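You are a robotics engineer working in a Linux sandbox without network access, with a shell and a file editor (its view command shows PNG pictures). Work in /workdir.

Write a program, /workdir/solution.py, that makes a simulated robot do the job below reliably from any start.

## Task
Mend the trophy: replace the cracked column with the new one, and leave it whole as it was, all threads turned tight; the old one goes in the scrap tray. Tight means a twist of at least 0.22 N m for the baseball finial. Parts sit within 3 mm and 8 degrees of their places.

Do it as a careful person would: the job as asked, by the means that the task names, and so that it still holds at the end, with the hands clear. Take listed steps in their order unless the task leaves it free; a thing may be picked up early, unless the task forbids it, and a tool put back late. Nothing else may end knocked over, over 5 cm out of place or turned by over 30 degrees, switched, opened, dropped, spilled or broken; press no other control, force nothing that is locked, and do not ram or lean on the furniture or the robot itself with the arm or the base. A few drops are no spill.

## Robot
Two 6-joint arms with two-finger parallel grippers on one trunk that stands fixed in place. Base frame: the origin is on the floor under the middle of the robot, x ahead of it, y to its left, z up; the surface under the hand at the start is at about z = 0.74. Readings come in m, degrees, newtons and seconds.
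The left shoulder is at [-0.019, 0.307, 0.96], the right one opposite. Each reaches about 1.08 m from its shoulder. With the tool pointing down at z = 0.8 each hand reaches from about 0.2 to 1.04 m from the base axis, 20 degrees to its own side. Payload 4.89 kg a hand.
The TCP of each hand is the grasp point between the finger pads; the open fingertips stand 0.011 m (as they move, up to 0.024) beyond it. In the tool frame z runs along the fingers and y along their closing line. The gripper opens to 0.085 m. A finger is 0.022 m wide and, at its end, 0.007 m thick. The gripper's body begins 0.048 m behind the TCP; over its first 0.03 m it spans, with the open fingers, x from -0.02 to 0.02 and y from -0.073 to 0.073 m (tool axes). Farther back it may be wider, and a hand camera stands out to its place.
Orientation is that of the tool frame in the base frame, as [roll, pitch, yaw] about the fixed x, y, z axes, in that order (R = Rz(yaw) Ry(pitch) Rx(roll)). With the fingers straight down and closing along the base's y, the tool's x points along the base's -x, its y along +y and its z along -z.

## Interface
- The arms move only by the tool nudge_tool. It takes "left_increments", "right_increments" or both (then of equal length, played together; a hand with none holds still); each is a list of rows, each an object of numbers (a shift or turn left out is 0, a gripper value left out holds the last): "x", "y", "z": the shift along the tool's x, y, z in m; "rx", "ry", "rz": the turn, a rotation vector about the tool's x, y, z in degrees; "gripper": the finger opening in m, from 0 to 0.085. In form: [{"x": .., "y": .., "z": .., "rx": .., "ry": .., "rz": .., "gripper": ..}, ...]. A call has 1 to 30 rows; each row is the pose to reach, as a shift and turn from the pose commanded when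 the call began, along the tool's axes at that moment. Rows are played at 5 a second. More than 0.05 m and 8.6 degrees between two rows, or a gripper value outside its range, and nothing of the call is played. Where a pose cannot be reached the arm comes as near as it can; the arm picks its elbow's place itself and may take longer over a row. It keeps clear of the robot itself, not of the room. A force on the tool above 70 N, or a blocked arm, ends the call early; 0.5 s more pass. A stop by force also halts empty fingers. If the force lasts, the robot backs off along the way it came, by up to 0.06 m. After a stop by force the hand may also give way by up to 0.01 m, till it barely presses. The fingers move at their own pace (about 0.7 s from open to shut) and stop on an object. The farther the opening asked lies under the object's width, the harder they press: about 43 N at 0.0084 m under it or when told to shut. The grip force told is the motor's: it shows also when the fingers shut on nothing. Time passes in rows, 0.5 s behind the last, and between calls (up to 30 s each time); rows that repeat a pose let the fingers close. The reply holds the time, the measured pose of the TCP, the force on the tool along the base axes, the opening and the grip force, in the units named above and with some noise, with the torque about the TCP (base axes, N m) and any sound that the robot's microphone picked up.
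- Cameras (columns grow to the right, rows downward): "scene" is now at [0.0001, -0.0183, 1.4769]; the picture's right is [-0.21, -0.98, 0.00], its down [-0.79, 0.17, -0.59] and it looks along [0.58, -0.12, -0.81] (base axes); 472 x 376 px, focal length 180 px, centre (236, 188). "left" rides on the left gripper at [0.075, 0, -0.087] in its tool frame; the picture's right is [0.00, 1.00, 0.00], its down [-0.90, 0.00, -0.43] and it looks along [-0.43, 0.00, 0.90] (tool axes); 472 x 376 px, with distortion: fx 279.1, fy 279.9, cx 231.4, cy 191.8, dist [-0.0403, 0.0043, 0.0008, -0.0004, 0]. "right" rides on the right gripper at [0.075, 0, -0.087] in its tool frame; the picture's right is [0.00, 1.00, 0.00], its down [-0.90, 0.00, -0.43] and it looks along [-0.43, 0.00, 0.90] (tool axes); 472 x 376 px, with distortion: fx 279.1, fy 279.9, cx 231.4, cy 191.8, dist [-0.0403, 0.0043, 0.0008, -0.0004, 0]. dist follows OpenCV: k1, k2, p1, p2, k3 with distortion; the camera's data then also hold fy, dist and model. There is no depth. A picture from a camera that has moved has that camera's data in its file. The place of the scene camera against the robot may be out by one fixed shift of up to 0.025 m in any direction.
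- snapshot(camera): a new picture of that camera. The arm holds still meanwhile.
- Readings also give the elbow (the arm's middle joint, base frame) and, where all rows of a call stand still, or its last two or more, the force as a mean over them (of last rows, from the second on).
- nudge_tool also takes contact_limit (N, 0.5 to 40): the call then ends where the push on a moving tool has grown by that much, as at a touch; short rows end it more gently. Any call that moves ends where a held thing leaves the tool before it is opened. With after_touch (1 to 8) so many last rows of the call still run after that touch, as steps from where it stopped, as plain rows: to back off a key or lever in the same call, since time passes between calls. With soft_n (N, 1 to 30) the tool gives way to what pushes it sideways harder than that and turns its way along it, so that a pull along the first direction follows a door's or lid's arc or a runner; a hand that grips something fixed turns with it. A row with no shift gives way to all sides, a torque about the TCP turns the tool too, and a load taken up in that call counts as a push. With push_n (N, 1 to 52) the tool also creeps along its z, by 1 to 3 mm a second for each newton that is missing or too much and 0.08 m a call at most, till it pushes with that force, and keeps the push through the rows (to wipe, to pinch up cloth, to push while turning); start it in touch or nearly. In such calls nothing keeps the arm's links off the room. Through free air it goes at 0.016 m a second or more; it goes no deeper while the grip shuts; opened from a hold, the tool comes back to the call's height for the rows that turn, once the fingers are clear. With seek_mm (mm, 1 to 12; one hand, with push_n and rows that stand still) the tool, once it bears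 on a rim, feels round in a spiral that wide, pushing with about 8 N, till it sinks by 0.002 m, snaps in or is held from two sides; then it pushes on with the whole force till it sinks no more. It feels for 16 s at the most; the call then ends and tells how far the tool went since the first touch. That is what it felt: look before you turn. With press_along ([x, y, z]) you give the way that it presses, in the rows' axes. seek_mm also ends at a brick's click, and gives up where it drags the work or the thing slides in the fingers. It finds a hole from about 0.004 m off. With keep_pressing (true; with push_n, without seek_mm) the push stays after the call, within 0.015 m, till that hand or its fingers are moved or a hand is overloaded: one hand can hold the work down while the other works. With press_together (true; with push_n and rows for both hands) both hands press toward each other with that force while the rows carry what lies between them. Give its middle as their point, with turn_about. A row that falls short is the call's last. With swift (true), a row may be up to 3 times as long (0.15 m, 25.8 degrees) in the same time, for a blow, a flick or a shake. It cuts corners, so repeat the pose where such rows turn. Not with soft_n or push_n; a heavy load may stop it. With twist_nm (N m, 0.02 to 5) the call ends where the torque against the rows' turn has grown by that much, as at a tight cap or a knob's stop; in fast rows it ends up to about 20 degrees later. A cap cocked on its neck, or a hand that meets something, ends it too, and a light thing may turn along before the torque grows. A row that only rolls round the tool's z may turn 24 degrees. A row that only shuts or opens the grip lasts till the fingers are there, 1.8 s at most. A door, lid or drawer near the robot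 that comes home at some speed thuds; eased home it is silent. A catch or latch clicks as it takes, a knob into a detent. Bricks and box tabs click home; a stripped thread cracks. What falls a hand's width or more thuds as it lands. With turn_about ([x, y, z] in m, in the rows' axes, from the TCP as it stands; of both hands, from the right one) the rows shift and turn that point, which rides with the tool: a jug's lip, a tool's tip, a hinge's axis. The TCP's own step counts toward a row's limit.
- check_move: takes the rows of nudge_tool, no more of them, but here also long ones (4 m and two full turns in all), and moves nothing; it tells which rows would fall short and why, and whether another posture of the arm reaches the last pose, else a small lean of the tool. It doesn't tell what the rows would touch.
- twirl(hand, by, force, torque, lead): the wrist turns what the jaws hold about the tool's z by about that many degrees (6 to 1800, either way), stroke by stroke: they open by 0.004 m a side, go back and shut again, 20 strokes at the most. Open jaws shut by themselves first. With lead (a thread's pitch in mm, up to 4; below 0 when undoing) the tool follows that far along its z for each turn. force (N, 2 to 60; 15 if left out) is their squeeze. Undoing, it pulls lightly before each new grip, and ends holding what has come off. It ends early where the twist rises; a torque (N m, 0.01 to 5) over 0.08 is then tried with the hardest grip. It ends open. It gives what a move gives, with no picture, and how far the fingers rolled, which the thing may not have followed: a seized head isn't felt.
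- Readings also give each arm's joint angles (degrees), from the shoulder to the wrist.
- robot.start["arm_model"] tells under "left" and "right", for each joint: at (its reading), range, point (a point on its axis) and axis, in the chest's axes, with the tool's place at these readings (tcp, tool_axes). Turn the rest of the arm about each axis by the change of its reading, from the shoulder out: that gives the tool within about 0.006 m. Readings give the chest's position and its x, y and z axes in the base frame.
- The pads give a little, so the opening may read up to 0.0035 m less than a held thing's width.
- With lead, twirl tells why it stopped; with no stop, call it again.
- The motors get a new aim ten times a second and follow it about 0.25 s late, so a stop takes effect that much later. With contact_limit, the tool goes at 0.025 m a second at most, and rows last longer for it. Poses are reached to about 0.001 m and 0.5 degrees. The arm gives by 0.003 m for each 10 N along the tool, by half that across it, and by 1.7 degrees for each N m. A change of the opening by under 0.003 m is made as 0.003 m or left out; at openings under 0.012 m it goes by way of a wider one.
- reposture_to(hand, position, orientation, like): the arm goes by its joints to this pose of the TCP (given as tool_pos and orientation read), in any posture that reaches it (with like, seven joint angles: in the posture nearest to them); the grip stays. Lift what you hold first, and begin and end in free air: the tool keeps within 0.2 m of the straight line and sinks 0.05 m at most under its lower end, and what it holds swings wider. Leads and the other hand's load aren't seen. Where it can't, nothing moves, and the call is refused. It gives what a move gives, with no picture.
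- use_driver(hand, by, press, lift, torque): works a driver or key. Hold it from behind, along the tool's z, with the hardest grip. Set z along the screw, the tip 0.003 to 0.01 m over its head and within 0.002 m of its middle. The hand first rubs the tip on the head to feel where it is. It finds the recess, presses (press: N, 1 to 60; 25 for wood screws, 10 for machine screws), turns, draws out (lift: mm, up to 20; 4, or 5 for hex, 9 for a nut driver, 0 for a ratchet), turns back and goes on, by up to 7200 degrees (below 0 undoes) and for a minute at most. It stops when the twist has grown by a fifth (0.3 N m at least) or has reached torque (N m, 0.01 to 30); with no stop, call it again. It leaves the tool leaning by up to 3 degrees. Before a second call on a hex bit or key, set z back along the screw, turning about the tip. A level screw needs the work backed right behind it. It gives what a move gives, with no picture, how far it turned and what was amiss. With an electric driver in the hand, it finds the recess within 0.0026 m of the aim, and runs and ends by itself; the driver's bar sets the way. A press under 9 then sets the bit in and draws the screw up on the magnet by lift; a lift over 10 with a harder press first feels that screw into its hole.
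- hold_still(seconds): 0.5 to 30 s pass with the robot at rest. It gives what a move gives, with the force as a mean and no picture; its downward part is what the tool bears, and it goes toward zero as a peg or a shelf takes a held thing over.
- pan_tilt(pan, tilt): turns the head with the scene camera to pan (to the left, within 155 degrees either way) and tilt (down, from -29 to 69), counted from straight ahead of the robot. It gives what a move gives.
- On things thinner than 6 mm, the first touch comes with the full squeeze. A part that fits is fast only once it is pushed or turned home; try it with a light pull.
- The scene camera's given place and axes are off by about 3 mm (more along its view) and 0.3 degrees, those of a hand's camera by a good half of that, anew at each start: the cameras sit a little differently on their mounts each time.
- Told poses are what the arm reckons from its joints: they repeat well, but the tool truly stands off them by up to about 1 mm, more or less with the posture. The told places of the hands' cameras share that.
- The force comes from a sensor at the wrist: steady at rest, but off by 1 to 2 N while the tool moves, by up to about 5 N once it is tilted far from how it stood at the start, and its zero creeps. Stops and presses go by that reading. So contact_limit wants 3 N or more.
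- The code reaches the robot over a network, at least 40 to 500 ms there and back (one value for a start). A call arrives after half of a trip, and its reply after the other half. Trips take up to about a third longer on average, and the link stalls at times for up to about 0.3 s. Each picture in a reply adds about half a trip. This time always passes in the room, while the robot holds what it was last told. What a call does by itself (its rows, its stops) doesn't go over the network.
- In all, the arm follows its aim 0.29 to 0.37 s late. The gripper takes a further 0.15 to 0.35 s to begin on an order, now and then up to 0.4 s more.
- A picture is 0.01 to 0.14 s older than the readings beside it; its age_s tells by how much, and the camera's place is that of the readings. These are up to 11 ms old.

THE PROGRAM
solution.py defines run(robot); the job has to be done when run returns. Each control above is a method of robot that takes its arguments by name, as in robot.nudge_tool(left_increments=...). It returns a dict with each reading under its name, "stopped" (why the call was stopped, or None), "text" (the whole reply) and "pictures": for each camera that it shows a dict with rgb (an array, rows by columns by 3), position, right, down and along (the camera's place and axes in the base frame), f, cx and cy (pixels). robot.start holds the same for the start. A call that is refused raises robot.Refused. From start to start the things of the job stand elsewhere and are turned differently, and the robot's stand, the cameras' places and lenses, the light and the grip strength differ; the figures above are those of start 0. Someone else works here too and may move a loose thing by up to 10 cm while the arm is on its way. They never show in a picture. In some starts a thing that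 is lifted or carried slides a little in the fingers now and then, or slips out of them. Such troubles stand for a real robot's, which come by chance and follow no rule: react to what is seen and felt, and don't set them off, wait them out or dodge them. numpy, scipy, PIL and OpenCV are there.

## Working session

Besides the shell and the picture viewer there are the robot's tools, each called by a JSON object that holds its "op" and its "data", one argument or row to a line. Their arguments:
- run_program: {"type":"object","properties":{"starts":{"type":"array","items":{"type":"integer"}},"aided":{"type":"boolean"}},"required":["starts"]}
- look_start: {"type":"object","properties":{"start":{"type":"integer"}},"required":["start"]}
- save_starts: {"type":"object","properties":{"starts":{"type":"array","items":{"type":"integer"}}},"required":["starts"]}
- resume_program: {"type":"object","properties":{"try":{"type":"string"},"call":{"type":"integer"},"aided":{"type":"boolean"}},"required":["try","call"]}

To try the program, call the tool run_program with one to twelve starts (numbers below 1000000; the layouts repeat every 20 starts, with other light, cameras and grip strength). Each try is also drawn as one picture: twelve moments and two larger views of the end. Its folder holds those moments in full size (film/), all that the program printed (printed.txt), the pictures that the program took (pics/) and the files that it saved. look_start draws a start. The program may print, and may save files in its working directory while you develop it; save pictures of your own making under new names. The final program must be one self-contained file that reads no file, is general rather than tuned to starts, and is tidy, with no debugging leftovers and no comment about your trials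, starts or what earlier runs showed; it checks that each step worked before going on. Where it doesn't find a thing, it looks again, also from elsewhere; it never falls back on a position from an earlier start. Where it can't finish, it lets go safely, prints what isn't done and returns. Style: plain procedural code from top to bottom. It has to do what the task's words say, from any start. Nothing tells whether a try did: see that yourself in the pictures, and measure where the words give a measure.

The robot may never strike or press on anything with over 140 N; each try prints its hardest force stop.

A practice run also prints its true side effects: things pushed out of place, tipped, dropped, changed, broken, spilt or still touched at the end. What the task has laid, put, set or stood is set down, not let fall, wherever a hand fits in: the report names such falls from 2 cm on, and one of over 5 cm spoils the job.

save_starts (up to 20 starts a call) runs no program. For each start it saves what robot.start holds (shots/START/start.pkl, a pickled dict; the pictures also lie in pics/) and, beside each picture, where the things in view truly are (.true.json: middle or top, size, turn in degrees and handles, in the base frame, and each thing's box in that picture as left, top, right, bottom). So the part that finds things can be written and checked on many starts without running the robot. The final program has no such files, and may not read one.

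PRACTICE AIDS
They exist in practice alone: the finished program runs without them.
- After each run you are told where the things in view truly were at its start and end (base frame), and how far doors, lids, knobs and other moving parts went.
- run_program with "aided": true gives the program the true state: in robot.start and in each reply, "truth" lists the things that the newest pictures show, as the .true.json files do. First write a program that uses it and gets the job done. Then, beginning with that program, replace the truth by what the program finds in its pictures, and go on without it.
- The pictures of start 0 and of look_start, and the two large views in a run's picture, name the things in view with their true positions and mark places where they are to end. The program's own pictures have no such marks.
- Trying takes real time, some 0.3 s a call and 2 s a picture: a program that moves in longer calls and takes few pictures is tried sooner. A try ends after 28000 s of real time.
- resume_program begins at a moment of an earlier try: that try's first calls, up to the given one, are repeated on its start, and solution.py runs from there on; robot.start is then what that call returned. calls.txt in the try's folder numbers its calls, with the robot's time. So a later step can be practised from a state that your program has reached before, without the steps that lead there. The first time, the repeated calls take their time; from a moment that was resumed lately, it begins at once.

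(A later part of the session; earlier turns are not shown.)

```bash
cd /workdir; python3 - <<'E'
import cv2, numpy as np, glob
ims=[]
for n in range(512,524):
    f=sorted(glob.glob(f'runs/029_start{n}/pics/*_right.png'))[-1]
    im=cv2.imread(f)[::-1,::-1].copy(); cv2.putText(im,str(n),(5,25),0,0.9,(255,255,255),2); ims.append(cv2.resize(im,None,fx=0.8,fy=0.8,interpolation=cv2.INTER_AREA))
cv2.imwrite('my/b.png',np.vstack([np.hstack(ims[k:k+4]) for k in range(0,12,4)]))
E
cmp solution.py runs/029_start523/solution.py && echo "solution.py is the file that ran"; grep -n -i "open(\|pickle\|truth\|LOG\|debug\|trial\|start [0-9]\|imwrite" solution.py; grep -n "^import\|^from" solution.py; grep -n "print(" solution.py
```

```text
solution.py is the file that ran
539:    r, g, b = np.moveaxis(np.log(blurred + 8), -1, 0)
964:        mask = cv2.morphologyEx((colour > level).astype(np.uint8), cv2.MORPH_CLOSE, np.ones((3, 3), np.uint8))
965:        count, labels = cv2.connectedComponents(cv2.morphologyEx(mask, cv2.MORPH_OPEN, np.ones((3, 3), np.uint8)))
973:                found.append((abs(np.log(size / 0.8)) + 4 * np.linalg.norm((place - spot)[:2]), place))
2:from collections import Counter
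3:from itertools import product
4:from types import SimpleNamespace
6:import cv2
7:import numpy as np
8:from scipy.spatial.transform import Rotation
1732:            print(f"Mishap: {trouble}.")
1755:        print("The trophy is mended, and the cracked column is in the scrap tray.")
1759:        print(f"Stopped: {trouble}. Not done: {', '.join(undone + ['the last tightening and check'])}.")
1766:            print(f"The hand did not get clear: {trouble}.")
```

View /workdir/my/b.png

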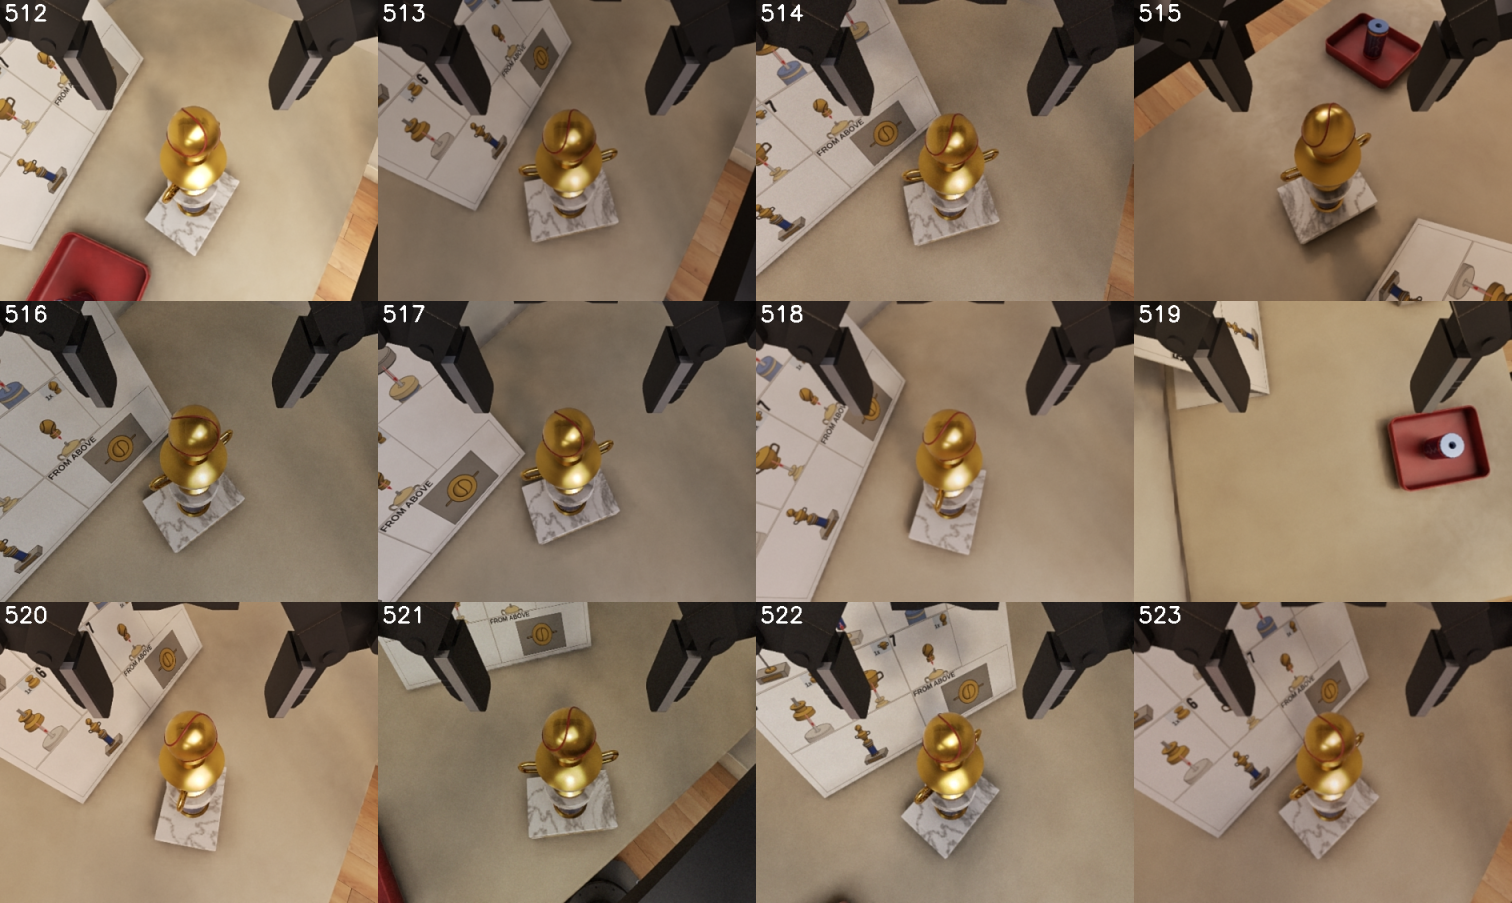

